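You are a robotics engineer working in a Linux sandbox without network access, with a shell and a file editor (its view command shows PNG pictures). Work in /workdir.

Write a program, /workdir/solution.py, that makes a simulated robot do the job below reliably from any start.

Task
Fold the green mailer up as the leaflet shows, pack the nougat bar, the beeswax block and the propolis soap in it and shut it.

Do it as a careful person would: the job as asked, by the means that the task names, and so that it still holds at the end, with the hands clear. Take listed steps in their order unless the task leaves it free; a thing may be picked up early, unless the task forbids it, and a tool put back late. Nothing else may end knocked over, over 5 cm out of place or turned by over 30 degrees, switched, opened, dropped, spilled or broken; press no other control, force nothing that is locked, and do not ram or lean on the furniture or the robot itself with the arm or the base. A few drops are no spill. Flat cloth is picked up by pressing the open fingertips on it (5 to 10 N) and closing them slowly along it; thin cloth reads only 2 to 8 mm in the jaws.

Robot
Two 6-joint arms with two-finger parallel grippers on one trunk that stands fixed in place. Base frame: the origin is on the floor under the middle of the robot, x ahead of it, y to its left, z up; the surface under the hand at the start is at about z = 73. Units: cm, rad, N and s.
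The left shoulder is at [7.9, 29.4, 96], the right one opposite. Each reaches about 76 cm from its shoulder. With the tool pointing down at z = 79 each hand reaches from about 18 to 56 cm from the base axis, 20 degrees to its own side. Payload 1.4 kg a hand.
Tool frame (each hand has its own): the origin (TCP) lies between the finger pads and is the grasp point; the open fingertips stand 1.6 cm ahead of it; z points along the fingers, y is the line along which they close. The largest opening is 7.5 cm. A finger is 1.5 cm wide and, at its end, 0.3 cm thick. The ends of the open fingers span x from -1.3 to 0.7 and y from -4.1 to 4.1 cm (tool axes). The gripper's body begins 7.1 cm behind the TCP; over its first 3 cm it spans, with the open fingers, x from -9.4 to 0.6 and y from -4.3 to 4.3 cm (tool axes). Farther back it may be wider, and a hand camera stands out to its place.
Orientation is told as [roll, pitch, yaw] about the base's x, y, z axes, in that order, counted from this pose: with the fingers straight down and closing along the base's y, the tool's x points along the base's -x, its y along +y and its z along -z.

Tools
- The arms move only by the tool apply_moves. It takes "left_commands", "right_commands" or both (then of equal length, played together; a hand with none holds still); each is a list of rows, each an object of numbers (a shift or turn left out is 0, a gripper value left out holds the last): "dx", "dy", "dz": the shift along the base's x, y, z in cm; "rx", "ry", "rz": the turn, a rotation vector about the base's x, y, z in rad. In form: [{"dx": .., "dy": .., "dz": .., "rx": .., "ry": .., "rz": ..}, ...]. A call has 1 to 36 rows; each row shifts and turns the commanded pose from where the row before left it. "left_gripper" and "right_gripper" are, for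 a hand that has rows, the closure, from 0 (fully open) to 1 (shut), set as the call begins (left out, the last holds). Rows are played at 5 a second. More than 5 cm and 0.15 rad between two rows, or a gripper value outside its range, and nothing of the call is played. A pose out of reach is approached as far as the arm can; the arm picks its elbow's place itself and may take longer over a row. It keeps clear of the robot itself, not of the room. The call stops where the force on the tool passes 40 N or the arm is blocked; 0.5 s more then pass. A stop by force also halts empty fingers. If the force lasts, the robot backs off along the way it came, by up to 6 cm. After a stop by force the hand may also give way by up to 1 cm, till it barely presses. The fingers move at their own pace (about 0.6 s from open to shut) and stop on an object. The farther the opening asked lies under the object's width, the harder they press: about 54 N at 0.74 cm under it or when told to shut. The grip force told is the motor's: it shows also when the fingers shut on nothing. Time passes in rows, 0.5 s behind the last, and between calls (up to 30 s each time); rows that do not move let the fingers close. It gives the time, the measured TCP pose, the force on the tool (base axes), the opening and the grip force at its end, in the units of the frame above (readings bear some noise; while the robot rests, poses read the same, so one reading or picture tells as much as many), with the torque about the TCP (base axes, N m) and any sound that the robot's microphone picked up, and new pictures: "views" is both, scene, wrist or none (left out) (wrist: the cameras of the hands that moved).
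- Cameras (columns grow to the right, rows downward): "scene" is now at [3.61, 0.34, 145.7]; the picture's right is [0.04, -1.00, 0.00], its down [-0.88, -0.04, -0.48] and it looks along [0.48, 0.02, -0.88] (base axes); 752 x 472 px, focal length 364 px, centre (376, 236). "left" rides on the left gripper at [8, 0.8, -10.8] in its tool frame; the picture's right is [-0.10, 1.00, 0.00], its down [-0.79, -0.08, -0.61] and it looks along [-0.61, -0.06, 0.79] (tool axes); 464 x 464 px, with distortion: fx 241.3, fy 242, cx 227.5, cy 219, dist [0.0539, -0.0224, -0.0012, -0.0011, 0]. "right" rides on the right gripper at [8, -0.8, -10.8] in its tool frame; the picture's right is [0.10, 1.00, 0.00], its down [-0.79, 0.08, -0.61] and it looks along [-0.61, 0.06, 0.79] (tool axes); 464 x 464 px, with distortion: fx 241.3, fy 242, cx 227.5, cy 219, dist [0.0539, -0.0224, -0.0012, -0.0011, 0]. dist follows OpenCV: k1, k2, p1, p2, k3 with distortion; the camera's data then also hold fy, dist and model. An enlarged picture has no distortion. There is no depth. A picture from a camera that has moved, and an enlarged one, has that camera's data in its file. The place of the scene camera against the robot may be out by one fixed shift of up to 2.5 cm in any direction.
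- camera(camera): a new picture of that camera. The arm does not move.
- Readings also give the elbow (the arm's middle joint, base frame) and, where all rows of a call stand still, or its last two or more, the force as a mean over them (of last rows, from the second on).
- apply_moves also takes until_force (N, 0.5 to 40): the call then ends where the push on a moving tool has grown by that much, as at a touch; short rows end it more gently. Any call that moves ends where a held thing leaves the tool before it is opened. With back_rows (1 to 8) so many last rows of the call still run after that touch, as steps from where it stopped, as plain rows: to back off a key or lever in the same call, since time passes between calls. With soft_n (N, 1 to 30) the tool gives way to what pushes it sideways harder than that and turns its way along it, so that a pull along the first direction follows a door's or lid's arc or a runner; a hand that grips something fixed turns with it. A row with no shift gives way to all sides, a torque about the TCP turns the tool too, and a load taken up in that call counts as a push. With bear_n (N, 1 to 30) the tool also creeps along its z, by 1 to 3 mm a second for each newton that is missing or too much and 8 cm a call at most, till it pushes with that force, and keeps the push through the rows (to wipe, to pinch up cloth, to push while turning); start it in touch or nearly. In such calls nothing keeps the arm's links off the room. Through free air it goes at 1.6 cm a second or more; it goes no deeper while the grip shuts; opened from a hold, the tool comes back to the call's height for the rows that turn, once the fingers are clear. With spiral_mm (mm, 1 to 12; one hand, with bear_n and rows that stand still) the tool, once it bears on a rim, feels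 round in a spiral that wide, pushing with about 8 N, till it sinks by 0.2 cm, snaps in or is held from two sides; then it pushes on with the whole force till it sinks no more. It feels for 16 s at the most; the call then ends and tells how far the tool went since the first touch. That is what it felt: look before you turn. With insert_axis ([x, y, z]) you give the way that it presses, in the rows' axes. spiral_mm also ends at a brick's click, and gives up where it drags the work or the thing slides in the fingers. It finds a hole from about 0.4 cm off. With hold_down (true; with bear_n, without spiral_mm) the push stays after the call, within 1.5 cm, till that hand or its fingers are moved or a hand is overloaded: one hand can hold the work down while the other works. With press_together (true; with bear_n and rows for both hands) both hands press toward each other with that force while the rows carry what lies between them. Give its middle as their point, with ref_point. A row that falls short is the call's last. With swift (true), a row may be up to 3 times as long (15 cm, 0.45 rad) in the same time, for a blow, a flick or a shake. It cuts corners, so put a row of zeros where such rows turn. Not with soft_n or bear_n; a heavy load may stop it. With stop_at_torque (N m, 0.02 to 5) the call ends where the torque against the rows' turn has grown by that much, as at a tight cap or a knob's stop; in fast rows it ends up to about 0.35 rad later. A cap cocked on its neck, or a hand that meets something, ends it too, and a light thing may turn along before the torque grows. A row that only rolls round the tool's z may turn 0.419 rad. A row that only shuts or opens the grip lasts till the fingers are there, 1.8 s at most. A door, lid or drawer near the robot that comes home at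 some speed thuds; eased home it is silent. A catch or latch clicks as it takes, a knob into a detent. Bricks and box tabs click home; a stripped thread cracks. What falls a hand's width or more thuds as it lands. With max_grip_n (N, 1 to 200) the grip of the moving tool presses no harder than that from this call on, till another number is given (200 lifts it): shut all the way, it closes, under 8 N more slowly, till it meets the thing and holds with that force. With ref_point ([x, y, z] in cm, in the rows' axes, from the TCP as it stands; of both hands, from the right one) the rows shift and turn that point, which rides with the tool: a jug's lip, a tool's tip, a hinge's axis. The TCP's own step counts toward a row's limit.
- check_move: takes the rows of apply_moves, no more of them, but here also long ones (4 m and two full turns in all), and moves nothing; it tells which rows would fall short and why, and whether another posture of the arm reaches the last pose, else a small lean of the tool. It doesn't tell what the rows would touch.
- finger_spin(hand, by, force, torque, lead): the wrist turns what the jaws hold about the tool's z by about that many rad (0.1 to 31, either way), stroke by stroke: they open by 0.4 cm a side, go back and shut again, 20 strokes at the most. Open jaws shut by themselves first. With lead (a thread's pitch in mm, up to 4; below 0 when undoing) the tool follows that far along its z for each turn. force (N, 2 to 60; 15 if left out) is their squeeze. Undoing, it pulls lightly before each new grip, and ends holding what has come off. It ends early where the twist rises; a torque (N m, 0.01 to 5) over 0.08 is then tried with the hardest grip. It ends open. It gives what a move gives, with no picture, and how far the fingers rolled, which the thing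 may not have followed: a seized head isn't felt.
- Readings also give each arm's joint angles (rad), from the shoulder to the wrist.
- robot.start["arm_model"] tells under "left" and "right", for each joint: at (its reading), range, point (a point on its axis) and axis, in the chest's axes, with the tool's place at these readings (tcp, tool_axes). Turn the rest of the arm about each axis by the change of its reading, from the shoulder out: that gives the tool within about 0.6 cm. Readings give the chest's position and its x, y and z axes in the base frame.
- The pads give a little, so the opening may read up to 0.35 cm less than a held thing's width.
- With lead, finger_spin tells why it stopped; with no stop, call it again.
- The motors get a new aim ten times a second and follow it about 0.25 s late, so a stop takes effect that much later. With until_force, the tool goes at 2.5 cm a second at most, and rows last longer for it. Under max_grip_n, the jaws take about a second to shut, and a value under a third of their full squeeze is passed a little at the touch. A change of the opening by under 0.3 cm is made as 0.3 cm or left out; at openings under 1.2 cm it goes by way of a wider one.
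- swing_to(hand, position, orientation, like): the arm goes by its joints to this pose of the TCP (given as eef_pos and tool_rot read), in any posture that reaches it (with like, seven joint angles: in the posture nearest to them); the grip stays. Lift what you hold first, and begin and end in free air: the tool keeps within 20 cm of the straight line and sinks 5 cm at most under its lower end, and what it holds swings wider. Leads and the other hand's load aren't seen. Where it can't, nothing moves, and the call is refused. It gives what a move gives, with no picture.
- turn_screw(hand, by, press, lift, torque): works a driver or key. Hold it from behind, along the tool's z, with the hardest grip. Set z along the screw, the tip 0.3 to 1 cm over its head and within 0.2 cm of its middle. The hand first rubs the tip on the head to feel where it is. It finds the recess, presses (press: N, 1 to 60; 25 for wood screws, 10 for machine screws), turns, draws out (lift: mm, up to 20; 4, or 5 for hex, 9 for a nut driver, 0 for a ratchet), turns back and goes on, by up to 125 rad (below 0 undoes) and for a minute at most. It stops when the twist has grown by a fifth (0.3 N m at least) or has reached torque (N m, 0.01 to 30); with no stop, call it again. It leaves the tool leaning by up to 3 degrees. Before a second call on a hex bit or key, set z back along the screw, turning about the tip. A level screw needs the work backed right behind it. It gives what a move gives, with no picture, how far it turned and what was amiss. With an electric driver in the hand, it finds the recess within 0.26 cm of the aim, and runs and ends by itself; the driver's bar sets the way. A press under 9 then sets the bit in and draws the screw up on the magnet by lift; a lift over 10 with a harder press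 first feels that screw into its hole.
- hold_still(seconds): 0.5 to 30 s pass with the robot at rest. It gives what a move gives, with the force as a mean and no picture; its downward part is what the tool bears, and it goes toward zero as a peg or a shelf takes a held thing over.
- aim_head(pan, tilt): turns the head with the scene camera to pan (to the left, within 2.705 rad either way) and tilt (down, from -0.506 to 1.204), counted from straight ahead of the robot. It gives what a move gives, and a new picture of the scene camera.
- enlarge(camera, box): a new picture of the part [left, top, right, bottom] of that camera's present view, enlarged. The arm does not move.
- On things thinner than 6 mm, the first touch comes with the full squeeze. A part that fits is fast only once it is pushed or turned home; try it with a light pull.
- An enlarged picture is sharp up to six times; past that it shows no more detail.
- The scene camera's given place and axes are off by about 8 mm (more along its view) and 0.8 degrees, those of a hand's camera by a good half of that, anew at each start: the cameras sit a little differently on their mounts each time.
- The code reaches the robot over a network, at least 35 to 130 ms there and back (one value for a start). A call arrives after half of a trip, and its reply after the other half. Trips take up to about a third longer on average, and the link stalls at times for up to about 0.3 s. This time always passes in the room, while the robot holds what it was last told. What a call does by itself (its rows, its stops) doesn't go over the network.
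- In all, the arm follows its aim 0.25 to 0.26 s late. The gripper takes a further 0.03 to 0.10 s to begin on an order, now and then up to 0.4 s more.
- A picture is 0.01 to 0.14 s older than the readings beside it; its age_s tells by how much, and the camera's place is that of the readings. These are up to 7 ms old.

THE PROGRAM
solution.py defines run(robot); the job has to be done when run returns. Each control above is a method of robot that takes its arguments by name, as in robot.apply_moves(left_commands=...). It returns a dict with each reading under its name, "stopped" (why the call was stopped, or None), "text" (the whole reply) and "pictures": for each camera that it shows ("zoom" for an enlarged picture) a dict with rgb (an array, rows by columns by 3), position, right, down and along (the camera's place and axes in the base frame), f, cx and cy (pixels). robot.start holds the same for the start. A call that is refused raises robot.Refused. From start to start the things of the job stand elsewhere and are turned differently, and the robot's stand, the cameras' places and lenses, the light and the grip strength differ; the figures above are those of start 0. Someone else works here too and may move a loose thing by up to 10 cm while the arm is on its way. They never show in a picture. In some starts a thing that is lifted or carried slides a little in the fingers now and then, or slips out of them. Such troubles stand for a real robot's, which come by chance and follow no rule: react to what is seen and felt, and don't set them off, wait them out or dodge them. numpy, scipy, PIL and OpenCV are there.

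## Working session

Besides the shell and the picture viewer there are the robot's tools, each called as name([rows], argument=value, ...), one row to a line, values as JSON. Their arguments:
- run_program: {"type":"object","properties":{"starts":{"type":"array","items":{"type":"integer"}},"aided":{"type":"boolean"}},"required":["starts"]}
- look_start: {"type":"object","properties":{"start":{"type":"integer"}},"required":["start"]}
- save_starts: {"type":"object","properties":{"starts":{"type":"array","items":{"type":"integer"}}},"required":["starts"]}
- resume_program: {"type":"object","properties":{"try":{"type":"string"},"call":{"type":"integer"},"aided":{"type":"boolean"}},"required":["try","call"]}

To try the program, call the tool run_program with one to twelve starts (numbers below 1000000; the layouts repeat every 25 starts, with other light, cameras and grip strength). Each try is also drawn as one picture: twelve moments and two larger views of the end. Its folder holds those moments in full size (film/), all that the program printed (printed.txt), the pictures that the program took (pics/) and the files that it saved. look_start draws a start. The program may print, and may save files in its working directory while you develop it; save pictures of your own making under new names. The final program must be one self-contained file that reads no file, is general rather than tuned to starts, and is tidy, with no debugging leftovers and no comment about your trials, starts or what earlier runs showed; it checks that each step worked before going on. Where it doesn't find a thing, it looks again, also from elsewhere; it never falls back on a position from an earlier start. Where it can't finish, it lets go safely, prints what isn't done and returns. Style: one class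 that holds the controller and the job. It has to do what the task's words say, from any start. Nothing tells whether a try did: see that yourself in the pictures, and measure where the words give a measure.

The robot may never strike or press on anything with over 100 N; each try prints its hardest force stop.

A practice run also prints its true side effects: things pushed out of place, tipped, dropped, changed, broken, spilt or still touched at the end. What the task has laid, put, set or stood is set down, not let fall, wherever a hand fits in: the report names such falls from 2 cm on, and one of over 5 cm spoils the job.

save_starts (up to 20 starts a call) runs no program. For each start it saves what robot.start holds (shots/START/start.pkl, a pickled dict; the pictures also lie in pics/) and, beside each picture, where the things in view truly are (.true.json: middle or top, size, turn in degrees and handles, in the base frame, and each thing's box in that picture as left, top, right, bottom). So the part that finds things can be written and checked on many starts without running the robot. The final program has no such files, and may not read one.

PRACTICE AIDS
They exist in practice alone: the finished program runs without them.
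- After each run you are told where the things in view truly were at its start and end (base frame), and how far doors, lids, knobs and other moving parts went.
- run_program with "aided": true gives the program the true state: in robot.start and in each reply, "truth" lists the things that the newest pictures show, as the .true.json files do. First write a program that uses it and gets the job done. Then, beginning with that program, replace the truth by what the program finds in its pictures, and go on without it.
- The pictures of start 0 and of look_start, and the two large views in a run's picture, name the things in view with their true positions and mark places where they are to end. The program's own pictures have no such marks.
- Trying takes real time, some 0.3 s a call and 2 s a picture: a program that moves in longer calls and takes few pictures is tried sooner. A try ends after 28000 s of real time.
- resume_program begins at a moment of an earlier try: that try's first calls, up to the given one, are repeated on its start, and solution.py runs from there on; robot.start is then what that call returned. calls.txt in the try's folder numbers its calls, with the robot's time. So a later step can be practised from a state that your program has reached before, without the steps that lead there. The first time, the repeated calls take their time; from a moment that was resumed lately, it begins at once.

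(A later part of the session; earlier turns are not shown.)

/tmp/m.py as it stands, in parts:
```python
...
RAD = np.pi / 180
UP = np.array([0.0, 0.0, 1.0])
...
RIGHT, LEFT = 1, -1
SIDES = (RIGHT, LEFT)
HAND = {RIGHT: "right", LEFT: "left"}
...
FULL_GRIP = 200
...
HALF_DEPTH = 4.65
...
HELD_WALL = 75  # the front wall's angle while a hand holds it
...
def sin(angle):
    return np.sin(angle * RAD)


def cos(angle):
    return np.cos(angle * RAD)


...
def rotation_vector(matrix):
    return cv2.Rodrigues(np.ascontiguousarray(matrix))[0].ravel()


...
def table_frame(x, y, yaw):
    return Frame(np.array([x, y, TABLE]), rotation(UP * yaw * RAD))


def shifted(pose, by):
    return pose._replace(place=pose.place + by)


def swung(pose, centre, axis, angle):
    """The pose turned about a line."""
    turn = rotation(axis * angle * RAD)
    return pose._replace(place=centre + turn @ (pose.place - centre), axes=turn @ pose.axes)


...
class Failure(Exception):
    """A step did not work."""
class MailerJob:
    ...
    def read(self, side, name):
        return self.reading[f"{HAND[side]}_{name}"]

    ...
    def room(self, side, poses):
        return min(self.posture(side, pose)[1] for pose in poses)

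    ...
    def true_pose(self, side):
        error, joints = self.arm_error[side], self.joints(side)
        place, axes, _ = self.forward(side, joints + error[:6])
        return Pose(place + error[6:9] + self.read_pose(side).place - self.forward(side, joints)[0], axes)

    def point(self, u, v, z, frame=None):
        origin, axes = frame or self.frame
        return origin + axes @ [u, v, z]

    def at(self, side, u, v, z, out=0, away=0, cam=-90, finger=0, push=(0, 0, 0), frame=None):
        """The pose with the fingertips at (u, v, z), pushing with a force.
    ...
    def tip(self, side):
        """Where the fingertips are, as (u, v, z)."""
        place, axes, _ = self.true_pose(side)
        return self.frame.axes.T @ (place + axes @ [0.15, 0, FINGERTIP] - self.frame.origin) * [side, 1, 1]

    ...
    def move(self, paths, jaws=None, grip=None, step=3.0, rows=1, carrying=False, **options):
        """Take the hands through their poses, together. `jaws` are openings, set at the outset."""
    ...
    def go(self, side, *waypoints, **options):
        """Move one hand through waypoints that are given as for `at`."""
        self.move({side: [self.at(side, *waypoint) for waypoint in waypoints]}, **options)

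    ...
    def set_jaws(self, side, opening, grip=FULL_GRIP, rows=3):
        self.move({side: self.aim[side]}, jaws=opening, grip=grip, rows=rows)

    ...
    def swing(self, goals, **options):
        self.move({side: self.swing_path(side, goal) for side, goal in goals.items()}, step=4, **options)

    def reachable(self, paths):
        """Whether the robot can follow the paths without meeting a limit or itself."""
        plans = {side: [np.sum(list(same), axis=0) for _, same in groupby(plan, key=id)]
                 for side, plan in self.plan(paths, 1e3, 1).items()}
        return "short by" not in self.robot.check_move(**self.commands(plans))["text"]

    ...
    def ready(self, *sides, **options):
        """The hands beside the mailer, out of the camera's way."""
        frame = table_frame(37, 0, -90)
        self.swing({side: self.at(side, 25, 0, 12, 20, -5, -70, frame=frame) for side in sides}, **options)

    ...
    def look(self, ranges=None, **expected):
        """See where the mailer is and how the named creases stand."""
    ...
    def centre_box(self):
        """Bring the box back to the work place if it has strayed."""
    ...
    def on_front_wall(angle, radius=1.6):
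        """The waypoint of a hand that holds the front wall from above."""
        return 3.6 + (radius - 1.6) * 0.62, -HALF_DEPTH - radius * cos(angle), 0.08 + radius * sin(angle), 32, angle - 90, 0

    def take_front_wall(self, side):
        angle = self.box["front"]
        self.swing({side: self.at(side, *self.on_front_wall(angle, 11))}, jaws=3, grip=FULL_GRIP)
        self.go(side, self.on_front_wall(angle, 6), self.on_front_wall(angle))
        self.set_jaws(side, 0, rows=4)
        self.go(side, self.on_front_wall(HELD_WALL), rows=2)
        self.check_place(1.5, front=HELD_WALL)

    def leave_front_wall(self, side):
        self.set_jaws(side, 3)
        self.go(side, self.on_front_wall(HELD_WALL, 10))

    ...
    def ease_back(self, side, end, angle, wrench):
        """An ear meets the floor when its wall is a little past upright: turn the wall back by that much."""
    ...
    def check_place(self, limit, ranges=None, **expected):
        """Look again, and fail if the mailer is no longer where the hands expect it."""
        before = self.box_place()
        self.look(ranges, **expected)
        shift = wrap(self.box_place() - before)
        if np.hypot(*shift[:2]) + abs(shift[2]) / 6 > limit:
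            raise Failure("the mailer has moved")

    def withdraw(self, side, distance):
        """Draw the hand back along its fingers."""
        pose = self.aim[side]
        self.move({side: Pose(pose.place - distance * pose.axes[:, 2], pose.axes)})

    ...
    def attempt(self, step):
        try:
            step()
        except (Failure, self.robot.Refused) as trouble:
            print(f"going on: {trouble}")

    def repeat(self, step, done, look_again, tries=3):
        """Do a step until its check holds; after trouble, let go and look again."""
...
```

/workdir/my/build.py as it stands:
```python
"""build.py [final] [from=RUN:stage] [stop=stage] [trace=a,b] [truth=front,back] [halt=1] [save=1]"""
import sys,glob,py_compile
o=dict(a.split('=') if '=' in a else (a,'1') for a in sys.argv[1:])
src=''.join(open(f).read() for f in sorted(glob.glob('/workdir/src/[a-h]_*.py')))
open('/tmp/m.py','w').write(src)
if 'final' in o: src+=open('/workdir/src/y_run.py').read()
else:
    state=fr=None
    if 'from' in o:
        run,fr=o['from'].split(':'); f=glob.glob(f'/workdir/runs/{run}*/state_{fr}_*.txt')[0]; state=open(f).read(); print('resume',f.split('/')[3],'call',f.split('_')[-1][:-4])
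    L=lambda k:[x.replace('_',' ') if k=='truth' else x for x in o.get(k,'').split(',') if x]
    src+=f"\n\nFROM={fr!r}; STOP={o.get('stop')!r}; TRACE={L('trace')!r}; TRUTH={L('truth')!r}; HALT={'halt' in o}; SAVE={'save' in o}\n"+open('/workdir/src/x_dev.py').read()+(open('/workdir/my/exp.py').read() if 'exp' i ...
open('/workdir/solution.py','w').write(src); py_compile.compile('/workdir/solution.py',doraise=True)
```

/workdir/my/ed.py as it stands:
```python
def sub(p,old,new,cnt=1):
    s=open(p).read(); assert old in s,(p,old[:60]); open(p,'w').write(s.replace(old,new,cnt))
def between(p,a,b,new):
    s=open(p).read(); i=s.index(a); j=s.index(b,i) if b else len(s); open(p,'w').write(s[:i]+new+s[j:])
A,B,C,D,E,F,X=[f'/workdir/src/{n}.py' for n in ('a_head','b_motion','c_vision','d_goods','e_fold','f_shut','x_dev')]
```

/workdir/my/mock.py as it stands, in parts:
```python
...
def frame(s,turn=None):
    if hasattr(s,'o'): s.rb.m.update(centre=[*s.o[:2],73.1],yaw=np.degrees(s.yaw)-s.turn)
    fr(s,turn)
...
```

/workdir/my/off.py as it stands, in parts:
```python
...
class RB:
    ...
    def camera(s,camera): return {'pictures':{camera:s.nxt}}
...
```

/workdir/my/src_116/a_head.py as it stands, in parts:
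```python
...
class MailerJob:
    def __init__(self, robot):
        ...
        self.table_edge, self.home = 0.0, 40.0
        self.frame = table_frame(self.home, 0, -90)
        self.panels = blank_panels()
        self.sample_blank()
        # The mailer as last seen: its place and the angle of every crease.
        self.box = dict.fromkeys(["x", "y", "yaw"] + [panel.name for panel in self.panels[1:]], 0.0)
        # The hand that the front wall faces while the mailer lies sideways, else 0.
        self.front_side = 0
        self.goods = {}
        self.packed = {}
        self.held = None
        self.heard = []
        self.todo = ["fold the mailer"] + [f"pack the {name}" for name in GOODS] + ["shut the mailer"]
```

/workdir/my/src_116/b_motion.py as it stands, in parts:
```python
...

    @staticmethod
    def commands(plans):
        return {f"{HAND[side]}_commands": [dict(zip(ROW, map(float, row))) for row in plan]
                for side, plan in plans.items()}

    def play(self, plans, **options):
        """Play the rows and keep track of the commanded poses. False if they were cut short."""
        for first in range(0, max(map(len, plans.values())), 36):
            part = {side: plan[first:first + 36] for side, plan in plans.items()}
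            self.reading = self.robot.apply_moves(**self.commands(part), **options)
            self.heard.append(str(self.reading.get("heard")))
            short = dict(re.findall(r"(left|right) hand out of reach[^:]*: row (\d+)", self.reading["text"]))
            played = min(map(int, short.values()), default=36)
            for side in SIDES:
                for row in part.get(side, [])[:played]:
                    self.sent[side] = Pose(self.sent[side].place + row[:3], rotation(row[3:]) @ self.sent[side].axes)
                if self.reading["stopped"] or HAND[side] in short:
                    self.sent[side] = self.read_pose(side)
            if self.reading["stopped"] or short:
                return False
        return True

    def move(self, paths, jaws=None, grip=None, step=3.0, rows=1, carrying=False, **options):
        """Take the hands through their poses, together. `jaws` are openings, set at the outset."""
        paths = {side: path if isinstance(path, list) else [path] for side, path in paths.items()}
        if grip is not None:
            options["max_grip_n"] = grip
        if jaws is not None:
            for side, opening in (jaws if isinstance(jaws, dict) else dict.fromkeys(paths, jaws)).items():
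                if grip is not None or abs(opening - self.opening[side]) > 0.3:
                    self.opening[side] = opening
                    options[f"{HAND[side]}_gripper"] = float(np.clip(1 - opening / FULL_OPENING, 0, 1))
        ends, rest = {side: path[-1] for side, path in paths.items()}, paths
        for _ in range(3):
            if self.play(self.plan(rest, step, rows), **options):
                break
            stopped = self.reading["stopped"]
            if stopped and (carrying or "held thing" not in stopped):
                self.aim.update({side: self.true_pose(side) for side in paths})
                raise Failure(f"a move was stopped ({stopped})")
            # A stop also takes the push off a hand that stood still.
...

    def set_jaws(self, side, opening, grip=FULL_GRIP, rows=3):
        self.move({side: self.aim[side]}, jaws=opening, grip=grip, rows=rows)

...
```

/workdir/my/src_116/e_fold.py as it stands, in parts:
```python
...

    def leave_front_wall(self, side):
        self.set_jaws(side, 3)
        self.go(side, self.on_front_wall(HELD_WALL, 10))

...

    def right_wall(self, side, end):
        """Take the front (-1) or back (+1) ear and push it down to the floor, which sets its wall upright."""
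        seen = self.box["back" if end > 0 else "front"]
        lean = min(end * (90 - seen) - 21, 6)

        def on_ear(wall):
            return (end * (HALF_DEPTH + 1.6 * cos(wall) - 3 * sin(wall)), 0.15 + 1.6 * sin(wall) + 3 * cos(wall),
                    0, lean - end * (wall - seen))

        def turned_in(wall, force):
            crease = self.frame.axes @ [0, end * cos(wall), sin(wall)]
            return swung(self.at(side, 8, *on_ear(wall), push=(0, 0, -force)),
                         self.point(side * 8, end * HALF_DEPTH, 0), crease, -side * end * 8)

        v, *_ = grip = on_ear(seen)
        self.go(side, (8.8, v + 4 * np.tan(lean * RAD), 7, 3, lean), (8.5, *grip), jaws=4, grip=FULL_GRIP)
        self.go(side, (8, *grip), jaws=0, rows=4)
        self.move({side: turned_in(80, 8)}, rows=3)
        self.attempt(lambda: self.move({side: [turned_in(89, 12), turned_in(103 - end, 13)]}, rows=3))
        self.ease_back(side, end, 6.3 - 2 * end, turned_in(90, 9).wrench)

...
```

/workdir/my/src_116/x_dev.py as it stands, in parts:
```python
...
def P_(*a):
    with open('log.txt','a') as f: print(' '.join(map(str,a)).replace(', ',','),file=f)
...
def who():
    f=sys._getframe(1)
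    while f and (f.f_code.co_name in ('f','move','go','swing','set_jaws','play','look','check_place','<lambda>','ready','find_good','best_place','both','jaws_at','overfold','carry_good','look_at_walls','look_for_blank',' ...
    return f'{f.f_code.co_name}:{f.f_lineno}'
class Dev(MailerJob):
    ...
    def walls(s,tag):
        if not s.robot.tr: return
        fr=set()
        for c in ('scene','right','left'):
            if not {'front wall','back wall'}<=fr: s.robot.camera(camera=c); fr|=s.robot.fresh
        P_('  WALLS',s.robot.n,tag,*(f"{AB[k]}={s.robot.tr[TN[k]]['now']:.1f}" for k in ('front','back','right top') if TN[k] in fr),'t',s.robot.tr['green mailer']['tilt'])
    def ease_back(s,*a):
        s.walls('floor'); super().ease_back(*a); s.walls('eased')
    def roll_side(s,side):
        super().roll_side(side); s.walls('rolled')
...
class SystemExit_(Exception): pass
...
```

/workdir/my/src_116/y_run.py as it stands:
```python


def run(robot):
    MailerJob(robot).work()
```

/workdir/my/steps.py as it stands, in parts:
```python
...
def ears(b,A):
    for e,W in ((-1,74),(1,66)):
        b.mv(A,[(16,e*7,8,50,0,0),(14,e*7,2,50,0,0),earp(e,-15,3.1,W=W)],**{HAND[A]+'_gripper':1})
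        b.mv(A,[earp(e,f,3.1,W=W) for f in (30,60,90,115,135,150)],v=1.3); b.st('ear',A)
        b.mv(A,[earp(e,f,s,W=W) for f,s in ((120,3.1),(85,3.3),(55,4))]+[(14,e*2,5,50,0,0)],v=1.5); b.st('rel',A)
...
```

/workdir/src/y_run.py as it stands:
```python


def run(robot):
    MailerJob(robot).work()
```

```bash
cd /workdir; cp my/exp.py my/exp_roll.py; cat > my/exp.py <<'E'
def lock_sides(self):
    for x,y,yaw in ((40,0,-90),(42,2,-84),(42,-2,-96),(39,0,-90)):
        self.frame=table_frame(x,y,yaw)
        for name,v,z in (('back',1.7,1.5),('front',-2,2.2)):
            row=[]
            for ra,ro in ((-22,0),(-22,5),(-12,0),(-12,4),(-4,0)):
                r=self.at(RIGHT,7.95,0,1.5,ro,ra); bad=[]
                for lean in (10,0,-10,-20,-28,-36) if name=='back' else (-15,-22,-30,-40):
                    l=self.at(LEFT,7.7,v,z,0,lean)
                    if not self.reachable({RIGHT:[shifted(r,UP*5),r],LEFT:[shifted(l,UP*5+[0,3,0]),l]}): bad.append(lean)
                row.append(f'{ra},{ro}(room {self.room(RIGHT,[r]):.0f}):{bad}')
            P_(x,y,yaw,name,*row)
        P_('  left room',[round(self.room(LEFT,[self.at(LEFT,8.5,3,3.2,0,a)])) for a in (0,6,12,18)])
    raise SystemExit_()
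Dev.lock_sides=lock_sides
E
python my/build.py from=115_start112:lock_sides halt exp
```

```text
resume 115_start112 call 248
```

resume_program(try="115_start112", call=248)

```text
start 112: the program ran to its end; ended at 372 s after 200 calls; force stops 0; side effects: none; picture: runs/121_start112/film.png
truly, at the start (base frame, cm): green mailer middle [37.1, -4.5, 73.1], turned -70.0 degrees; nougat bar middle [45.1, 19.5, 73.8], turned -27.0 degrees; green mailer inside top [37.5, -4.4, 73.3], turned -70.0 degrees; beeswax block middle [32.7, 28.7, 73.8], turned -93.0 degrees; propolis soap middle [51.4, -26.0, 73.9], turned -44.0 degrees; green mailer right front ear middle [34.0, -16.2, 73.1], turned to -0.0 degrees (shut 90.0, open 0.0); green mailer right outer wall middle [40.8, -14.6, 73.1], turned to -0.0 degrees (shut 90.0, open 0.0); green mailer right wall top middle [41.7, -17.2, 73.1], turned to -0.0 degrees (shut 90.0, open 0.0); green mailer right inner wall middle [42.6, -19.7, 73.1], turned to 0.0 degrees (shut 90.0, open 0.0); green mailer front wall middle [30.5, -6.9, 73.1], turned to 0.0 degrees (shut 90.0, open 0.0); green mailer right back ear middle [47.0, -11.5, 73.1], turned to 0.0 degrees (shut 90.0, open 0.0); green mailer back wall middle [43.7, -2.1, 73.1], turned to -0.0 degrees (shut 90.0, open 0.0); green mailer left inner wall middle [31.6, 10.7, 73.1], turned to 0.0 degrees (shut 90.0, open 0.0); green mailer left wall top middle [32.5, 8.2, 73.1], turned to -0.0 degrees (shut 90.0, open 0.0); green mailer right lid wing middle [53.3, -8.1, 73.1], turned to 0.0 degrees (shut 90.0, open 0.0); green mailer left outer wall middle [33.4, 5.6, 73.1], turned to -0.0 degrees (shut 90.0, open 0.0)
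truly, at the end (base frame, cm): green mailer middle [41.4, -0.3, 73.1], turned -89.0 degrees; nougat bar middle [39.8, 48.9, 73.8], turned -14.0 degrees; green mailer inside top [41.8, -0.3, 73.3], turned -89.0 degrees; beeswax block middle [40.4, 36.6, 73.8], turned -14.0 degrees; propolis soap middle [41.1, -36.5, 73.9], turned 15.0 degrees; green mailer right inner wall middle [41.6, -14.5, 78.3], turned to 1.4 degrees (shut 90.0, open 0.0); green mailer left inner wall middle [41.2, 14.1, 78.0], turned to 1.4 degrees (shut 90.0, open 0.0); green mailer right wall top middle [41.6, -12.6, 76.5], turned to 1.3 degrees (shut 90.0, open 0.0); green mailer left wall top middle [41.3, 12.1, 76.3], turned to 1.4 degrees (shut 90.0, open 0.0); green mailer right outer wall middle [41.5, -10.5, 74.7], turned to 40.8 degrees (shut 90.0, open 0.0); green mailer right front ear middle [38.1, -8.8, 75.9], turned to 76.1 degrees (shut 90.0, open 0.0); green mailer left outer wall middle [41.3, 9.9, 74.6], turned to 37.8 degrees (shut 90.0, open 0.0); green mailer right back ear middle [45.9, -9.1, 76.0], turned to 64.1 degrees (shut 90.0, open 0.0); green mailer left front ear middle [37.8, 8.3, 75.8], turned to 70.6 degrees (shut 90.0, open 0.0); green mailer left back ear middle [45.7, 8.6, 76.0], turned to 64.6 degrees (shut 90.0, open 0.0); green mailer right lid wing middle [52.1, -9.1, 80.3], turned to 0.0 degrees (shut 90.0, open 0.0)
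truly, parts that move: green mailer right front ear turns from 90 (shut) to 0 (open) degrees: -0 at the start, -0 to 76.1 on the way, 76.1 at the end; green mailer right outer wall turns from 90 (shut) to 0 (open) degrees: -0 at the start, -0 to 40.8 on the way, 40.8 at the end; green mailer right wall top turns from 90 (shut) to 0 (open) degrees: -0 at the start, -0 to 1.3 on the way, 1.3 at the end; green mailer right inner wall turns from 90 (shut) to 0 (open) degrees: 0 at the start, 0 to 1.4 on the way, 1.4 at the end; green mailer front wall turns from 90 (shut) to 0 (open) degrees: 0 at the start, 0 to 0 on the way, 0 at the end; green mailer right back ear turns from 90 (shut) to 0 (open) degrees: 0 at the start, 0 to 64.1 on the way, 64.1 at the end; green mailer back wall turns from 90 (shut) to 0 (open) degrees: -0 at the start, -0 to -0 on the way, -0 at the end; green mailer left inner wall turns from 90 (shut) to 0 (open) degrees: 0 at the start, 0 to 1.4 on the way, 1.4 at the end
```

```bash
cd /workdir; cut -c1-250 runs/121_start112/log.txt | head -40
```

```text
== lock_sides call 248 t 0
40 0 -90 back -22,0(room 63):[] -22,5(room 59):[] -12,0(room 63):[] -12,4(room 67):[] -4,0(room 52):[]
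40 0 -90 front -22,0(room 63):[] -22,5(room 59):[] -12,0(room 63):[] -12,4(room 67):[] -4,0(room 52):[]
  left room [32,22,9,-90]
42 2 -84 back -22,0(room 73):[] -22,5(room 69):[] -12,0(room 58):[] -12,4(room 62):[] -4,0(room 45):[]
42 2 -84 front -22,0(room 73):[] -22,5(room 69):[] -12,0(room 58):[] -12,4(room 62):[] -4,0(room 45):[]
  left room [32,22,11,-90]
42 -2 -96 back -22,0(room 64):[] -22,5(room 60):[] -12,0(room 63):[] -12,4(room 67):[] -4,0(room 52):[]
42 -2 -96 front -22,0(room 64):[] -22,5(room 60):[] -12,0(room 63):[] -12,4(room 67):[] -4,0(room 52):[]
  left room [21,-90,-90,-90]
39 0 -90 back -22,0(room 61):[] -22,5(room 57):[] -12,0(room 64):[] -12,4(room 68):[] -4,0(room 53):[]
39 0 -90 front -22,0(room 61):[] -22,5(room 57):[] -12,0(room 64):[] -12,4(room 68):[] -4,0(room 53):[]
  left room [34,24,13,-4]
END 448 0 5
```

```bash
cd /workdir; cat > /tmp/e.py <<'E'
exec(open('my/ed.py').read())
s=open(E).read()
a=s.index("    def right_wall(self")
new='''    @staticmethod
    def side_at(side, outer, top, inner, ears):
        hand = HAND[side]
        return {f"{hand} outer": outer, f"{hand} top": top, f"{hand} inner": inner,
                f"{hand} front ear": ears, f"{hand} back ear": ears}

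    def straddle(self, side, outer, inner, away):
        """Put the fingertips at two places (u, z) on either side of the rolling wall."""
        du, dz = np.subtract(inner, outer)
        opening = np.hypot(du, dz)
        self.go(side, (outer[0], 0, outer[1], np.arctan2(dz, -du) / RAD, away, -90, -opening / 2),
                jaws=opening, rows=4)

    def stand_side_up(self, side):
        """Get under the side wall and raise it, which also pushes the ears in."""
        self.swing({side: self.at(side, 21, 0, 10, 45)}, jaws=0, grip=FULL_GRIP)
        self.go(side, (20.5, 0, 1.5, 60), (15.5, 0, 1.4, 60))
        self.go(side, (12.6, 0, 1.4, 60), (11.2, 0, 2.5, 60), (10, 0, 3.6, 60), (9.1, 0, 4.3, 60), step=0.7)
        for outer, inner in (((9.6, 3.4), (8.6, 5.2)), ((10, 3.1), (8.2, 6.5)), ((10.3, 2.8), (7.7, 7.6))):
            self.straddle(side, outer, inner, 0)

    def roll_side(self, side):
        """Roll the inner wall over the ears. Were the outer wall to lean in, the ears would be wedged away."""
        self.box.update(self.side_at(side, 45, 40, 55, 70))
        for fingers in (((9.3, 2.6), (5.8, 7), 0), ((9, 2.2), (5.4, 5.2), -11), ((8.8, 1.9), (5.5, 3.4), -22),
                        ((8.6, 1.3), (5.2, 1.7), -22)):
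            self.straddle(side, *fingers)
        self.cage_side(side)

    def cage_side(self, side):
        self.straddle(side, (8.65, 1.2), (5.8, 1.45), -22)

    def pinch_side(self, side, grip):
        self.go(side, (7.95, 0, 1.7, 0, -22), jaws=0, grip=grip, rows=7 if grip < FULL_GRIP else 4)
        if self.read(side, "width") < 0.55:
            raise Failure(f"the {HAND[side]} side wall is not in the jaws")

    def leave_wall(self, side, opening):
        """Open the jaws round a side wall or an ear and draw them off."""
        self.move({side: self.true_pose(side)}, rows=2)
        self.set_jaws(side, opening)
        self.withdraw(side, 7.5 - self.tip(side)[2])

    def right_wall(self, side, end):
        """Take the front (-1) or back (+1) ear and push it down till its wall meets the other, rolled side."""
        def on_ear(wall):
            return (end * (HALF_DEPTH + 1.6 * cos(wall) - 3 * sin(wall)), 0.15 + 1.6 * sin(wall) + 3 * cos(wall),
                    0, end * (84 - wall) - 28)

        def turned_in(wall, force):
            crease = self.frame.axes @ [0, end * cos(wall), sin(wall)]
            return swung(self.at(side, 8, *on_ear(wall), push=(0, 0, -force)),
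                         self.point(side * 8, end * HALF_DEPTH, 0), crease, -side * end * 5)

        v, z, _, lean = grip = on_ear(self.box["back" if end > 0 else "front"])
        self.go(side, (9, v + (7 - z) * np.tan(lean * RAD), 7, 3, lean), (8.7, *grip), jaws=4.6, grip=FULL_GRIP)
        self.go(side, (8.1, *grip), jaws=0, rows=4)
        self.move({side: turned_in(82, 8)}, rows=3)
        self.attempt(lambda: self.move({side: [turned_in(90, 12), turned_in(99, 13)]}, rows=3))
        self.move({side: self.true_pose(side)._replace(wrench=turned_in(90, 5).wrench)}, rows=3)

    def square_walls(self, side):
        """The free hand sets the back wall upright, then the front wall. A light pinch on the ears keeps them so."""
        helper = -side
        self.go(helper, (14, -3, 10, 20, -20, -50))
        self.look({"front": (55, 95), "back": (50, 95)}, **self.side_at(side, 90, 75, 85, 90))
        self.right_wall(helper, 1)
        self.pinch_side(side, 10)
        self.leave_wall(helper, 1.6)
        self.go(helper, (14, -3, 10, 20, -20, -50))
        self.look({"front": (55, 95)}, back=91, **self.side_at(side, 90, 65, 115, 90))
        self.right_wall(helper, -1)

    def push_tab_home(self, side, squeeze, lowest):
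        """Slide the pinching fingers down the rolled wall. True if its tab clicks."""
        def clicked():
            return any("click" in sound for sound in self.heard)

        self.pinch_side(side, FULL_GRIP)
        self.set_jaws(side, 0, squeeze, rows=2)
        for z in (1, 0.5, lowest):
            self.attempt(lambda: self.go(side, (7.9, 0, z, 0, -22), rows=3))
            if clicked() and z < 1:
                break
        self.go(side, (7.9, 0, self.tip(side)[2], 0, -22), rows=2)
        return clicked()

    def lock_side(self, side):
        helper, first = -side, not self.locked
        self.centre_box()
        if first:
            self.take_front_wall(helper)
        else:
            self.swing({helper: self.at(helper, 8.5, -3.3, 9, 4, -22)}, jaws=3.6, grip=FULL_GRIP)
            self.go(helper, (7.95, 0, 1.7, 0, -22))
            self.pinch_side(helper, FULL_GRIP)
            self.check_place(1.5)
        self.stand_side_up(side)
        if first:
            self.go(helper, self.on_front_wall(83), rows=3)
        self.roll_side(side)
        if first:
            self.leave_front_wall(helper, 83)
        self.heard.clear()
        for squeeze, lowest in ((21, -0.2), (25, -0.35), (29, -0.45), (33, -0.5)):
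            if first:
                self.square_walls(side)
            clicked = self.push_tab_home(side, squeeze, lowest)
            if first:
                self.leave_wall(helper, 1.6)
            if clicked:
                break
            self.set_jaws(side, 1.8)
            self.cage_side(side)
        else:
            raise Failure(f"the {HAND[side]} side wall did not click")
        self.locked.add(side)
        for hand in (side,) if first else SIDES:
            self.leave_wall(hand, 3.6)
            self.go(hand, (14, -1, 11, 25, -10))
        self.ready(*SIDES)
        self.look_at_sides()

    def look_at_sides(self):
        """See which side walls stay locked: only these keep the front and the back wall upright."""
        ranges = {"front": (50, 95), "back": (50, 95), "lid": (-45, 20)}
        for side, hand in HAND.items():
            if side in self.locked:
                self.box.update(self.side_at(side, 90, 90, 90, 90), front=90, back=90)
            else:
                ranges[f"{hand} outer"] = (0, 90)
        self.look(ranges)
        if min(self.box["front"], self.box["back"]) < 78:
            self.locked.clear()
        elif self.locked:
            self.box.update(front=90, back=90)

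    def lock_sides(self):
        def lock_next():
            self.lock_side(LEFT if self.locked else RIGHT)

        self.repeat(lock_next, lambda: len(self.locked) == 2, self.look_at_sides, tries=6)
        self.todo.remove("fold the mailer")
'''
open(E,'w').write(s[:a]+new)
sub(E,'''    def leave_front_wall(self, side):
        self.set_jaws(side, 3)
        self.go(side, self.on_front_wall(HELD_WALL, 10))''','''    def leave_front_wall(self, side, angle=HELD_WALL):
        self.set_jaws(side, 3)
        self.go(side, self.on_front_wall(angle, 10))''')
sub(A,"        self.goods = {}\n","        self.locked = set()\n        self.goods = {}\n")
sub(X,'''    def ease_back(s,*a):
        s.walls('floor'); super().ease_back(*a); s.walls('eased')
''','''    def right_wall(s,side,end):
        super().right_wall(side,end); s.walls('righted')
''')
sub(X,"'reach_exactly')","'reach_exactly','straddle','pinch_side','cage_side')")
E
python /tmp/e.py; grep -n "reach_exactly\|ears_at\|walls_upright" src/*.py | cut -c1-120
python my/build.py from=115_start112:lock_sides stop=pack_goods trace=stand_side_up,roll_side truth=right_outer,right_top,right_inner,right_front_ear,right_back_ear,left_outer,left_top,left_inner halt
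```

```text
src/b_motion.py:161:    def reach_exactly(self, side, pose):
src/x_dev.py:29:    while f and (f.f_code.co_name in ('f','move','go','swing','set_jaws','play','look','check_place','<l
resume 115_start112 call 248
```

resume_program(try="115_start112", call=248, aided=true)

```text
start 112: the program ran to its end; ended at 544 s after 173 calls; force stops 0; side effects: parcel right side is still touched; parcel right inner is still touched; picture: runs/122_start112/film.png
truly, at the start (base frame, cm): green mailer middle [37.1, -4.5, 73.1], turned -70.0 degrees; nougat bar middle [45.1, 19.5, 73.8], turned -27.0 degrees; green mailer inside top [37.5, -4.4, 73.3], turned -70.0 degrees; beeswax block middle [32.7, 28.7, 73.8], turned -93.0 degrees; propolis soap middle [51.4, -26.0, 73.9], turned -44.0 degrees; green mailer right front ear middle [34.0, -16.2, 73.1], turned to -0.0 degrees (shut 90.0, open 0.0); green mailer right outer wall middle [40.8, -14.6, 73.1], turned to -0.0 degrees (shut 90.0, open 0.0); green mailer right wall top middle [41.7, -17.2, 73.1], turned to -0.0 degrees (shut 90.0, open 0.0); green mailer right inner wall middle [42.6, -19.7, 73.1], turned to 0.0 degrees (shut 90.0, open 0.0); green mailer front wall middle [30.5, -6.9, 73.1], turned to 0.0 degrees (shut 90.0, open 0.0); green mailer right back ear middle [47.0, -11.5, 73.1], turned to 0.0 degrees (shut 90.0, open 0.0); green mailer back wall middle [43.7, -2.1, 73.1], turned to -0.0 degrees (shut 90.0, open 0.0); green mailer left inner wall middle [31.6, 10.7, 73.1], turned to 0.0 degrees (shut 90.0, open 0.0); green mailer left wall top middle [32.5, 8.2, 73.1], turned to -0.0 degrees (shut 90.0, open 0.0); green mailer right lid wing middle [53.3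, -8.1, 73.1], turned to 0.0 degrees (shut 90.0, open 0.0); green mailer left outer wall middle [33.4, 5.6, 73.1], turned to -0.0 degrees (shut 90.0, open 0.0)
truly, at the end (base frame, cm): green mailer middle [48.0, 0.4, 73.2], turned -76.0 degrees; green mailer inside top [48.4, 0.5, 73.3], turned -76.0 degrees; beeswax block middle [40.4, 36.6, 73.8], turned -14.0 degrees; propolis soap middle [41.1, -36.5, 73.9], turned 15.0 degrees; green mailer right front ear middle [47.0, -8.1, 75.8], turned to 88.9 degrees (shut 90.0, open 0.0); green mailer right inner wall middle [49.7, -6.3, 76.4], turned to 100.1 degrees (shut 90.0, open 0.0); green mailer right outer wall middle [50.0, -7.8, 75.6], turned to 87.8 degrees (shut 90.0, open 0.0); green mailer right wall top middle [50.0, -7.6, 78.2], turned to 54.4 degrees (shut 90.0, open 0.0); green mailer left front ear middle [43.0, 8.1, 75.8], turned to 70.6 degrees (shut 90.0, open 0.0); green mailer front wall middle [43.2, -0.8, 75.6], turned to 80.7 degrees (shut 90.0, open 0.0); green mailer left wall top middle [45.1, 12.9, 75.7], turned to 1.0 degrees (shut 90.0, open 0.0); green mailer left outer wall middle [45.6, 10.6, 74.4], turned to 28.4 degrees (shut 90.0, open 0.0); green mailer left inner wall middle [44.5, 15.1, 77.0], turned to 1.1 degrees (shut 90.0, open 0.0); green mailer left back ear middle [49.2, 9.7, 75.7], turned to 66.0 degrees (shut 90.0, open 0.0); green mailer back wall middle [53.0, 1.6, 75.5], turned to 80.7 degrees (shut 90.0, open 0.0); green mailer left lid wing middle [53.1, 10.8, 82.0], turned to 0.2 degrees (shut 90.0, open 0.0)
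truly, parts that move: green mailer right front ear turns from 90 (shut) to 0 (open) degrees: -0 at the start, -0 to 110.3 on the way, 88.9 at the end; green mailer right outer wall turns from 90 (shut) to 0 (open) degrees: -0 at the start, -0 to 92.7 on the way, 87.8 at the end; green mailer right wall top turns from 90 (shut) to 0 (open) degrees: -0 at the start, -0 to 73.2 on the way, 54.4 at the end; green mailer right inner wall turns from 90 (shut) to 0 (open) degrees: 0 at the start, 0 to 121 on the way, 100.1 at the end; green mailer front wall turns from 90 (shut) to 0 (open) degrees: 0 at the start, 0 to 92 on the way, 80.7 at the end; green mailer right back ear turns from 90 (shut) to 0 (open) degrees: 0 at the start, 0 to 94.3 on the way, 89.7 at the end; green mailer back wall turns from 90 (shut) to 0 (open) degrees: -0 at the start, -0 to 92 on the way, 80.7 at the end; green mailer left inner wall turns from 90 (shut) to 0 (open) degrees: 0 at the start, 0 to 1.4 on the way, 1.1 at the end
trying again: the right side wall did not click
```

```bash
cd /workdir; cut -c1-170 runs/122_start112/log.txt | sed 's/ e\[[^]]*\]//' | head -60
```

```text
== lock_sides call 248 t 0
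 L253 take_front_wall:1265 [40.7,-0.6,-89.8] 0.95 d[-0.8,-0.1,-0.8] t1
  257 stand_side_up:1354 r[21.0,0.1,9.6] F[-2,-4,2] w0.0 Ro=41 Rt=1 Ri=1 Rfe=76 Lo=38 Lt=1 Li=1
  259 stand_side_up:1355 r[15.4,0.1,1.1] F[1,2,-2] w0.0 Ro=41 Rt=1 Ri=1 Rfe=76 Rbe=64 Lo=38 Lt=1 Li=1
  263 stand_side_up:1356 r[9.3,0.2,3.7] F[2,2,-3] w0.0 Ro=74 Rt=1 Ri=1 Rfe=83 Rbe=79 Lo=38 Lt=1
  267 stand_side_up:1358 r[9.1,0.2,3.8] F[1,-1,0] w2.1 Ro=86 Rt=1 Ri=1 Rfe=88 Rbe=87 Lo=38 Lt=1
  271 stand_side_up:1358 r[9.1,0.2,4.3] F[0,-4,3] w3.9 Ro=90 Rt=2 Ri=1 Rfe=90 Rbe=90 Lo=38 Lt=1
  275 stand_side_up:1358 r[9.1,0.1,4.8] F[2,1,-2] w5.5 Ro=91 Rt=6 Ri=3 Rfe=91 Rbe=90 Lo=38 Lt=1
  280 roll_side:1365 r[7.7,0.0,4.5] F[4,-1,0] w5.5 Ro=93 Rt=35 Ri=11 Rfe=110 Rbe=94 Lo=31 Lt=1
  284 roll_side:1365 r[6.9,0.1,3.8] F[2,4,2] w4.7 Ro=92 Rt=57 Ri=33 Rfe=108 Rbe=94 Lo=31 Lt=1
  286 roll_side:1365 r[6.5,0.3,2.7] F[0,2,3] w3.6 Ro=90 Rt=72 Ri=56 Rfe=90 Rbe=93 Lo=31 Lt=1 Li=1
  288 roll_side:1365 r[6.4,0.4,1.5] F[1,-2,2] w3.6 Ro=88 Rt=73 Ri=72 Rfe=89 Rbe=89 Lo=31 Lt=1 Li=1
  290 roll_side:1366 r[6.8,0.4,1.2] F[0,-2,3] w3.0 Ro=88 Rt=72 Ri=84 Rfe=89 Rbe=89 Lo=31 Lt=1 Li=1
  WALLS 291 rolled F=82.4 B=59.0 Rt=71.5 t 0
 L295 square_walls:1404 [40.8,-0.4,-88.4] 0.96 d[-0.8,-0.2,-0.4] F=81/80 B=55/59 Lo(39/31)
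  WALLS 301 righted F=75.3 B=91.8 Rt=65.2 t 1
 L307 square_walls:1409 [40.8,-0.2,-87.0] 0.98 d[-0.7,-0.1,-0.0] F=78/77 Lo(39/31)
  WALLS 315 righted F=91.8 B=90.0 Rt=62.4 t 1
 L328 square_walls:1404 [41.3,-0.6,-86.3] 0.98 d[-0.6,-0.1,-0.3] t3 F=83/78 B=74/78 Lo(39/31) Rt(75/56) Ri(85/99)
  WALLS 334 righted F=77.2 B=91.9 Rt=55.6 t 0
 L340 square_walls:1409 [41.6,-0.5,-84.9] 0.98 d[-0.7,-0.2,-0.9] F=78/77 Lo(39/31)
  WALLS 346 righted F=91.9 B=91.6 Rt=61.2 t 1
 L359 square_walls:1404 [42.3,-0.9,-84.2] 0.97 d[-0.7,-0.2,-0.2] t2 F=84/81 B=77/81 Lo(39/30) Rt(75/55) Ri(85/101)
  WALLS 365 righted F=79.5 B=91.9 Rt=54.9 t 0
 L371 square_walls:1409 [43.2,-0.3,-82.8] 0.98 d[-0.7,0.1,-0.8] F=80/80 Lo(39/30)
  WALLS 377 righted F=91.9 B=90.9 Rt=61.5 t 1
 L390 square_walls:1404 [44.3,-0.3,-80.0] 0.98 d[-0.8,-0.2,-0.0] t1 F=82/80 B=77/80 Lo(39/31) Rt(75/56) Ri(85/101)
  WALLS 396 righted F=79.1 B=91.8 Rt=55.6 t 0
 L402 square_walls:1409 [45.8,0.0,-78.9] 0.95 d[-0.6,-0.3,-0.9] t1 F=79/79 Lfe(71/63) Lo(39/28)
  WALLS 408 righted F=91.9 B=90.2 Rt=61.5 t 2
 LET GO 419 Failure('the right side wall did not click')
d[-2.2,-0.4,-2.9] t1 B(91/81) Lo(39/28) Rt(65/54) Ri(115/100)
END 420 543.5 5
F=81 B=81 Lfe=71 Lbe=66 Lo=28 Lt=1 Li=1 Lw=0 Rfe=89 Ro=88 Rt=54 Ri=100
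```

```bash
cd /workdir; cat > my/exp.py <<'E'
old_right=MailerJob.right_wall
def right_wall(self,side,end):
    old_right(self,side,end)
    key='back wall' if end>0 else 'front wall'
    def true():
        for c in ('scene','left','right'):
            self.robot.camera(camera=c)
            if key in self.robot.fresh: return self.robot.tr[key]['now']
    hinge, axis = self.point(0, end * HALF_DEPTH, 0.15), -end * self.frame.axes[:, 0]
    start=self.true_pose(side); aim=self.aim[side]; o=[f'{true():.1f}']; t0=self.tip(side)
    for lead in (1.5,3,4.5,6,7.5,9):
        self.move({side: swung(aim, hinge, axis, lead)}, rows=2)
        got=rotation_vector(self.true_pose(side).axes @ start.axes.T) @ axis / RAD
        o.append(f"{lead}:{got:.1f},z{self.tip(side)[2]-t0[2]:.2f}>{true():.1f}")
    P_('EASE',key,*o)
    self.move({side: aim}, rows=3); P_('  back again',true())
    if end<0: raise SystemExit_()
Dev.right_wall=right_wall
E
python my/build.py from=115_start112:lock_sides halt exp
```

```text
resume 115_start112 call 248
```

resume_program(try="115_start112", call=248, aided=true)

```text
start 112: the program ran to its end; ended at 429 s after 71 calls; force stops 0; side effects: parcel left front ear is still touched; parcel right side is still touched; parcel right inner is still touched; picture: runs/123_start112/film.png
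truly, at the start (base frame, cm): green mailer middle [37.1, -4.5, 73.1], turned -70.0 degrees; nougat bar middle [45.1, 19.5, 73.8], turned -27.0 degrees; green mailer inside top [37.5, -4.4, 73.3], turned -70.0 degrees; beeswax block middle [32.7, 28.7, 73.8], turned -93.0 degrees; propolis soap middle [51.4, -26.0, 73.9], turned -44.0 degrees; green mailer right front ear middle [34.0, -16.2, 73.1], turned to -0.0 degrees (shut 90.0, open 0.0); green mailer right outer wall middle [40.8, -14.6, 73.1], turned to -0.0 degrees (shut 90.0, open 0.0); green mailer right wall top middle [41.7, -17.2, 73.1], turned to -0.0 degrees (shut 90.0, open 0.0); green mailer right inner wall middle [42.6, -19.7, 73.1], turned to 0.0 degrees (shut 90.0, open 0.0); green mailer front wall middle [30.5, -6.9, 73.1], turned to 0.0 degrees (shut 90.0, open 0.0); green mailer right back ear middle [47.0, -11.5, 73.1], turned to 0.0 degrees (shut 90.0, open 0.0); green mailer back wall middle [43.7, -2.1, 73.1], turned to -0.0 degrees (shut 90.0, open 0.0); green mailer left inner wall middle [31.6, 10.7, 73.1], turned to 0.0 degrees (shut 90.0, open 0.0); green mailer left wall top middle [32.5, 8.2, 73.1], turned to -0.0 degrees (shut 90.0, open 0.0); green mailer right lid wing middle [53.3, -8.1, 73.1], turned to 0.0 degrees (shut 90.0, open 0.0); green mailer left outer wall middle [33.4, 5.6, 73.1], turned to -0.0 degrees (shut 90.0, open 0.0)
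truly, at the end (base frame, cm): green mailer middle [41.8, -0.2, 73.3], turned -87.0 degrees; green mailer inside top [42.2, -0.2, 73.4], turned -87.0 degrees; beeswax block middle [40.4, 36.6, 73.8], turned -14.0 degrees; propolis soap middle [41.1, -36.5, 73.9], turned 15.0 degrees; green mailer right outer wall middle [42.2, -8.5, 75.8], turned to 90.3 degrees (shut 90.0, open 0.0); green mailer left front ear middle [38.9, 7.5, 75.3], turned to 93.7 degrees (shut 90.0, open 0.0); green mailer right inner wall middle [42.2, -7.9, 76.2], turned to 116.6 degrees (shut 90.0, open 0.0); green mailer right front ear middle [39.6, -8.3, 75.6], turned to 89.7 degrees (shut 90.0, open 0.0); green mailer right wall top middle [42.2, -8.1, 78.4], turned to 63.1 degrees (shut 90.0, open 0.0); green mailer left outer wall middle [41.3, 10.2, 74.3], turned to 30.1 degrees (shut 90.0, open 0.0); green mailer left back ear middle [44.5, 8.6, 75.6], turned to 70.6 degrees (shut 90.0, open 0.0); green mailer left wall top middle [41.2, 12.6, 75.7], turned to 1.3 degrees (shut 90.0, open 0.0); green mailer left inner wall middle [41.1, 14.8, 77.1], turned to 1.3 degrees (shut 90.0, open 0.0); green mailer front wall middle [37.3, -0.4, 75.6], turned to 91.9 degrees (shut 90.0, open 0.0); green mailer back wall middle [46.8, 0.0, 75.7], turned to 82.8 degrees (shut 90.0, open 0.0); green mailer right lid wing middle [49.1, -8.7, 82.4], turned to 0.0 degrees (shut 90.0, open 0.0)
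truly, parts that move: green mailer right front ear turns from 90 (shut) to 0 (open) degrees: -0 at the start, -0 to 109.4 on the way, 89.7 at the end; green mailer right outer wall turns from 90 (shut) to 0 (open) degrees: -0 at the start, -0 to 92.5 on the way, 90.3 at the end; green mailer right wall top turns from 90 (shut) to 0 (open) degrees: -0 at the start, -0 to 76.9 on the way, 63.1 at the end; green mailer right inner wall turns from 90 (shut) to 0 (open) degrees: 0 at the start, 0 to 116.6 on the way, 116.6 at the end; green mailer front wall turns from 90 (shut) to 0 (open) degrees: 0 at the start, 0 to 92 on the way, 91.9 at the end; green mailer right back ear turns from 90 (shut) to 0 (open) degrees: 0 at the start, 0 to 96.1 on the way, 89.3 at the end; green mailer back wall turns from 90 (shut) to 0 (open) degrees: -0 at the start, -0 to 91.8 on the way, 82.8 at the end; green mailer left inner wall turns from 90 (shut) to 0 (open) degrees: 0 at the start, 0 to 1.4 on the way, 1.3 at the end
```

```bash
cd /workdir; grep "EASE\|again\|STOP\|LET" runs/123_start112/log.txt | cut -c1-220; python my/build.py from=115_start103:lock_sides halt exp
```

```text
EASE back wall 91.8 1.5:1.3,z-0.01>91.0 3:3.1,z0.09>89.2 4.5:4.9,z0.13>87.5 6:6.3,z0.23>86.1 7.5:7.8,z0.30>84.8 9:9.3,z0.39>83.1
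  back again 91.4
EASE front wall 91.8 1.5:0.8,z0.05>91.0 3:2.4,z0.16>89.5 4.5:3.9,z0.18>88.0 6:5.3,z0.24>86.7 7.5:6.9,z0.32>85.1 9:8.3,z0.37>83.8
  back again 91.9
resume 115_start103 call 246
```

```bash
cd /workdir; cat > /tmp/e.py <<'E'
exec(open('my/ed.py').read())
sub(E,'''        self.move({side: self.true_pose(side)._replace(wrench=turned_in(90, 5).wrench)}, rows=3)
''','''        at_stop = self.true_pose(side)._replace(wrench=turned_in(90, 5).wrench)
        self.move({side: at_stop}, rows=3)
        # There the wall leans in a little and would catch the side's top.
        self.move({side: swung(at_stop, self.point(0, end * HALF_DEPTH, 0.15), self.frame.axes[:, 0], -end * 2.2)}, rows=3)
''')
s=open(B).read(); a=s.index("    def reach_exactly"); b=s.index("    def set_jaws"); open(B,'w').write(s[:a]+s[b:])
sub(X,"    def roll_side(s,side):","    def push_tab_home(s,*a):\n        r=super().push_tab_home(*a); s.walls('pushed'); return r\n    def roll_side(s,side):")
E
python /tmp/e.py; python my/build.py from=115_start103:lock_sides stop=pack_goods halt
```

```text
resume 115_start103 call 246
```

resume_program(try="115_start103", call=246, aided=true)

```text
start 103: the program ran to its end; ended at 568 s after 161 calls; force stops 0; side effects: parcel right side is still touched; parcel right inner is still touched; picture: runs/124_start103/film.png
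truly, at the start (base frame, cm): green mailer middle [38.0, -0.6, 73.1], turned -79.0 degrees; nougat bar middle [59.1, 16.4, 73.8], turned 119.0 degrees; green mailer inside top [38.3, -0.6, 73.3], turned -79.0 degrees; beeswax block middle [46.9, 19.9, 73.8], turned -128.0 degrees; propolis soap middle [57.5, -19.3, 73.9], turned 123.0 degrees; green mailer left inner wall middle [34.8, 15.2, 73.1], turned to 0.0 degrees (shut 90.0, open 0.0); green mailer left wall top middle [35.3, 12.6, 73.1], turned to -0.0 degrees (shut 90.0, open 0.0); green mailer left outer wall middle [35.8, 9.9, 73.1], turned to -0.0 degrees (shut 90.0, open 0.0); green mailer left back ear middle [42.8, 10.5, 73.1], turned to 0.0 degrees (shut 90.0, open 0.0); green mailer left front ear middle [29.2, 7.8, 73.1], turned to -0.0 degrees (shut 90.0, open 0.0); green mailer left lid wing middle [49.9, 10.8, 73.1], turned to 0.0 degrees (shut 90.0, open 0.0); green mailer front wall middle [31.1, -2.0, 73.1], turned to 0.0 degrees (shut 90.0, open 0.0); green mailer right front ear middle [33.1, -11.8, 73.1], turned to -0.0 degrees (shut 90.0, open 0.0); green mailer back wall middle [44.9, 0.8, 73.1], turned to -0.0 degrees (shut 90.0, open 0.0); green mailer right outer wall middle [40.1, -11.2, 73.1], turned to -0.0 degrees (shut 90.0, open 0.0); green mailer lid middle [51.6, 2.1, 73.1], turned to -0.0 degrees (shut 90.0, open 0.0)
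truly, at the end (base frame, cm): green mailer middle [51.9, 2.2, 73.2], turned -73.0 degrees; green mailer inside top [52.3, 2.3, 73.4], turned -73.0 degrees; beeswax block middle [40.8, 36.6, 73.8], turned 165.0 degrees; green mailer right front ear middle [51.3, -6.4, 75.9], turned to 88.8 degrees (shut 90.0, open 0.0); green mailer right inner wall middle [54.0, -4.4, 76.4], turned to 99.9 degrees (shut 90.0, open 0.0); green mailer right outer wall middle [54.4, -5.8, 75.7], turned to 88.0 degrees (shut 90.0, open 0.0); green mailer right wall top middle [54.4, -5.6, 78.3], turned to 54.7 degrees (shut 90.0, open 0.0); green mailer left front ear middle [46.3, 9.4, 75.9], turned to 72.9 degrees (shut 90.0, open 0.0); green mailer front wall middle [47.0, 0.7, 75.7], turned to 78.9 degrees (shut 90.0, open 0.0); green mailer left outer wall middle [48.8, 12.1, 74.5], turned to 31.8 degrees (shut 90.0, open 0.0); green mailer left wall top middle [48.1, 14.3, 76.0], turned to 1.0 degrees (shut 90.0, open 0.0); green mailer left inner wall middle [47.5, 16.5, 77.4], turned to 1.1 degrees (shut 90.0, open 0.0); green mailer left back ear middle [52.5, 11.6, 75.7], turned to 66.2 degrees (shut 90.0, open 0.0); green mailer back wall middle [56.8, 3.7, 75.5], turned to 78.8 degrees (shut 90.0, open 0.0); green mailer right lid wing middle [62.1, -3.9, 81.8], turned to 0.0 degrees (shut 90.0, open 0.0); green mailer left lid wing middle [56.8, 13.0, 81.8], turned to -1.2 degrees (shut 90.0, open 0.0)
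truly, parts that move: green mailer left inner wall turns from 90 (shut) to 0 (open) degrees: 0 at the start, 0 to 7.4 on the way, 1.1 at the end; green mailer left wall top turns from 90 (shut) to 0 (open) degrees: -0 at the start, -0 to 8.6 on the way, 1 at the end; green mailer left outer wall turns from 90 (shut) to 0 (open) degrees: -0 at the start, -0 to 85.7 on the way, 31.8 at the end; green mailer left back ear turns from 90 (shut) to 0 (open) degrees: 0 at the start, -7.9 to 132.1 on the way, 66.2 at the end; green mailer left front ear turns from 90 (shut) to 0 (open) degrees: -0 at the start, -12 to 144.4 on the way, 72.9 at the end; green mailer left lid wing turns from 90 (shut) to 0 (open) degrees: 0 at the start, -1.2 to 0.1 on the way, -1.2 at the end; green mailer front wall turns from 90 (shut) to 0 (open) degrees: 0 at the start, 0 to 141.2 on the way, 78.9 at the end; green mailer right front ear turns from 90 (shut) to 0 (open) degrees: -0 at the start, -12 to 150.9 on the way, 88.8 at the end
trying again: the right side wall did not click
```

```bash
cd /workdir; cut -c1-170 runs/124_start103/log.txt | head -50
```

```text
== lock_sides call 246 t 0
 L251 take_front_wall:1257 [41.5,-0.1,-86.7] 0.99 d[-0.6,0.3,0.3] t1
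  WALLS 264 rolled F=82.9 B=59.3 Rt=74.0 t 0
 L268 square_walls:1399 [41.6,0.0,-85.3] 0.99 d[-0.6,0.2,0.7] F=82/81 B=56/59
  WALLS 277 righted F=75.5 Rt=66.8 t 0
 L283 square_walls:1404 [42.1,0.2,-84.0] 0.98 d[-0.6,0.2,1.0] F=77/77
  WALLS 291 righted F=90.0 B=89.2 Rt=62.8 t 0
  WALLS 298 pushed F=89.8 B=89.0 Rt=66.0 t 0
 L305 square_walls:1399 [42.8,0.0,-82.4] 0.99 d[-0.4,0.1,0.6] t4 F=86/80 B=77/80 Rt(75/56) Ri(85/99)
  WALLS 312 righted F=80.0 B=89.9 Rt=55.7 t 0
 L318 square_walls:1404 [43.7,0.3,-80.3] 0.98 d[-0.5,0.3,0.7] t2 F=80/78
  WALLS 325 righted F=90.2 B=85.8 Rt=62.5 t 1
  WALLS 332 pushed F=89.9 B=85.2 Rt=64.1 t 0
 L339 square_walls:1399 [44.8,0.3,-79.4] 0.99 d[-0.4,0.2,0.6] t4 F=85/79 B=76/79 Rt(75/57) Ri(85/99)
  WALLS 346 righted F=78.5 B=90.6 Rt=55.0 t 0
 L352 square_walls:1404 [46.2,0.6,-76.9] 0.99 d[-0.4,0.3,1.1] t1 F=79/78 Lfe(74/66)
  WALLS 359 righted F=90.6 B=91.4 Rt=61.9 t 1
  WALLS 366 pushed F=90.1 B=91.3 Rt=65.4 t 0
 L373 square_walls:1399 [47.7,0.8,-75.1] 0.99 d[-0.4,0.3,0.9] t3 F=85/80 B=77/80 Rt(75/56) Ri(85/98)
  WALLS 380 righted F=78.7 B=89.7 Rt=55.0 t 0
 L386 square_walls:1404 [49.4,2.0,-73.4] 0.97 d[-0.6,1.0,0.6] t1 F=79/78 Lbe(66/84)
  WALLS 393 righted F=90.3 B=87.4 Rt=62.3 t 1
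  WALLS 400 pushed F=89.0 B=87.2 Rt=64.2 t 0
 LET GO 405 Failure('the right side wall did not click')
d[-2.5,-0.2,-0.4] t1 B(91/79) Lo(40/32) Rt(65/55) Ri(115/100)
END 406 567.8 5
F=79 B=79 Lfe=73 Lbe=66 Lo=32 Lt=1 Li=1 Lw=-1 Rfe=89 Ro=88 Rt=55 Ri=100 Rw=0
```

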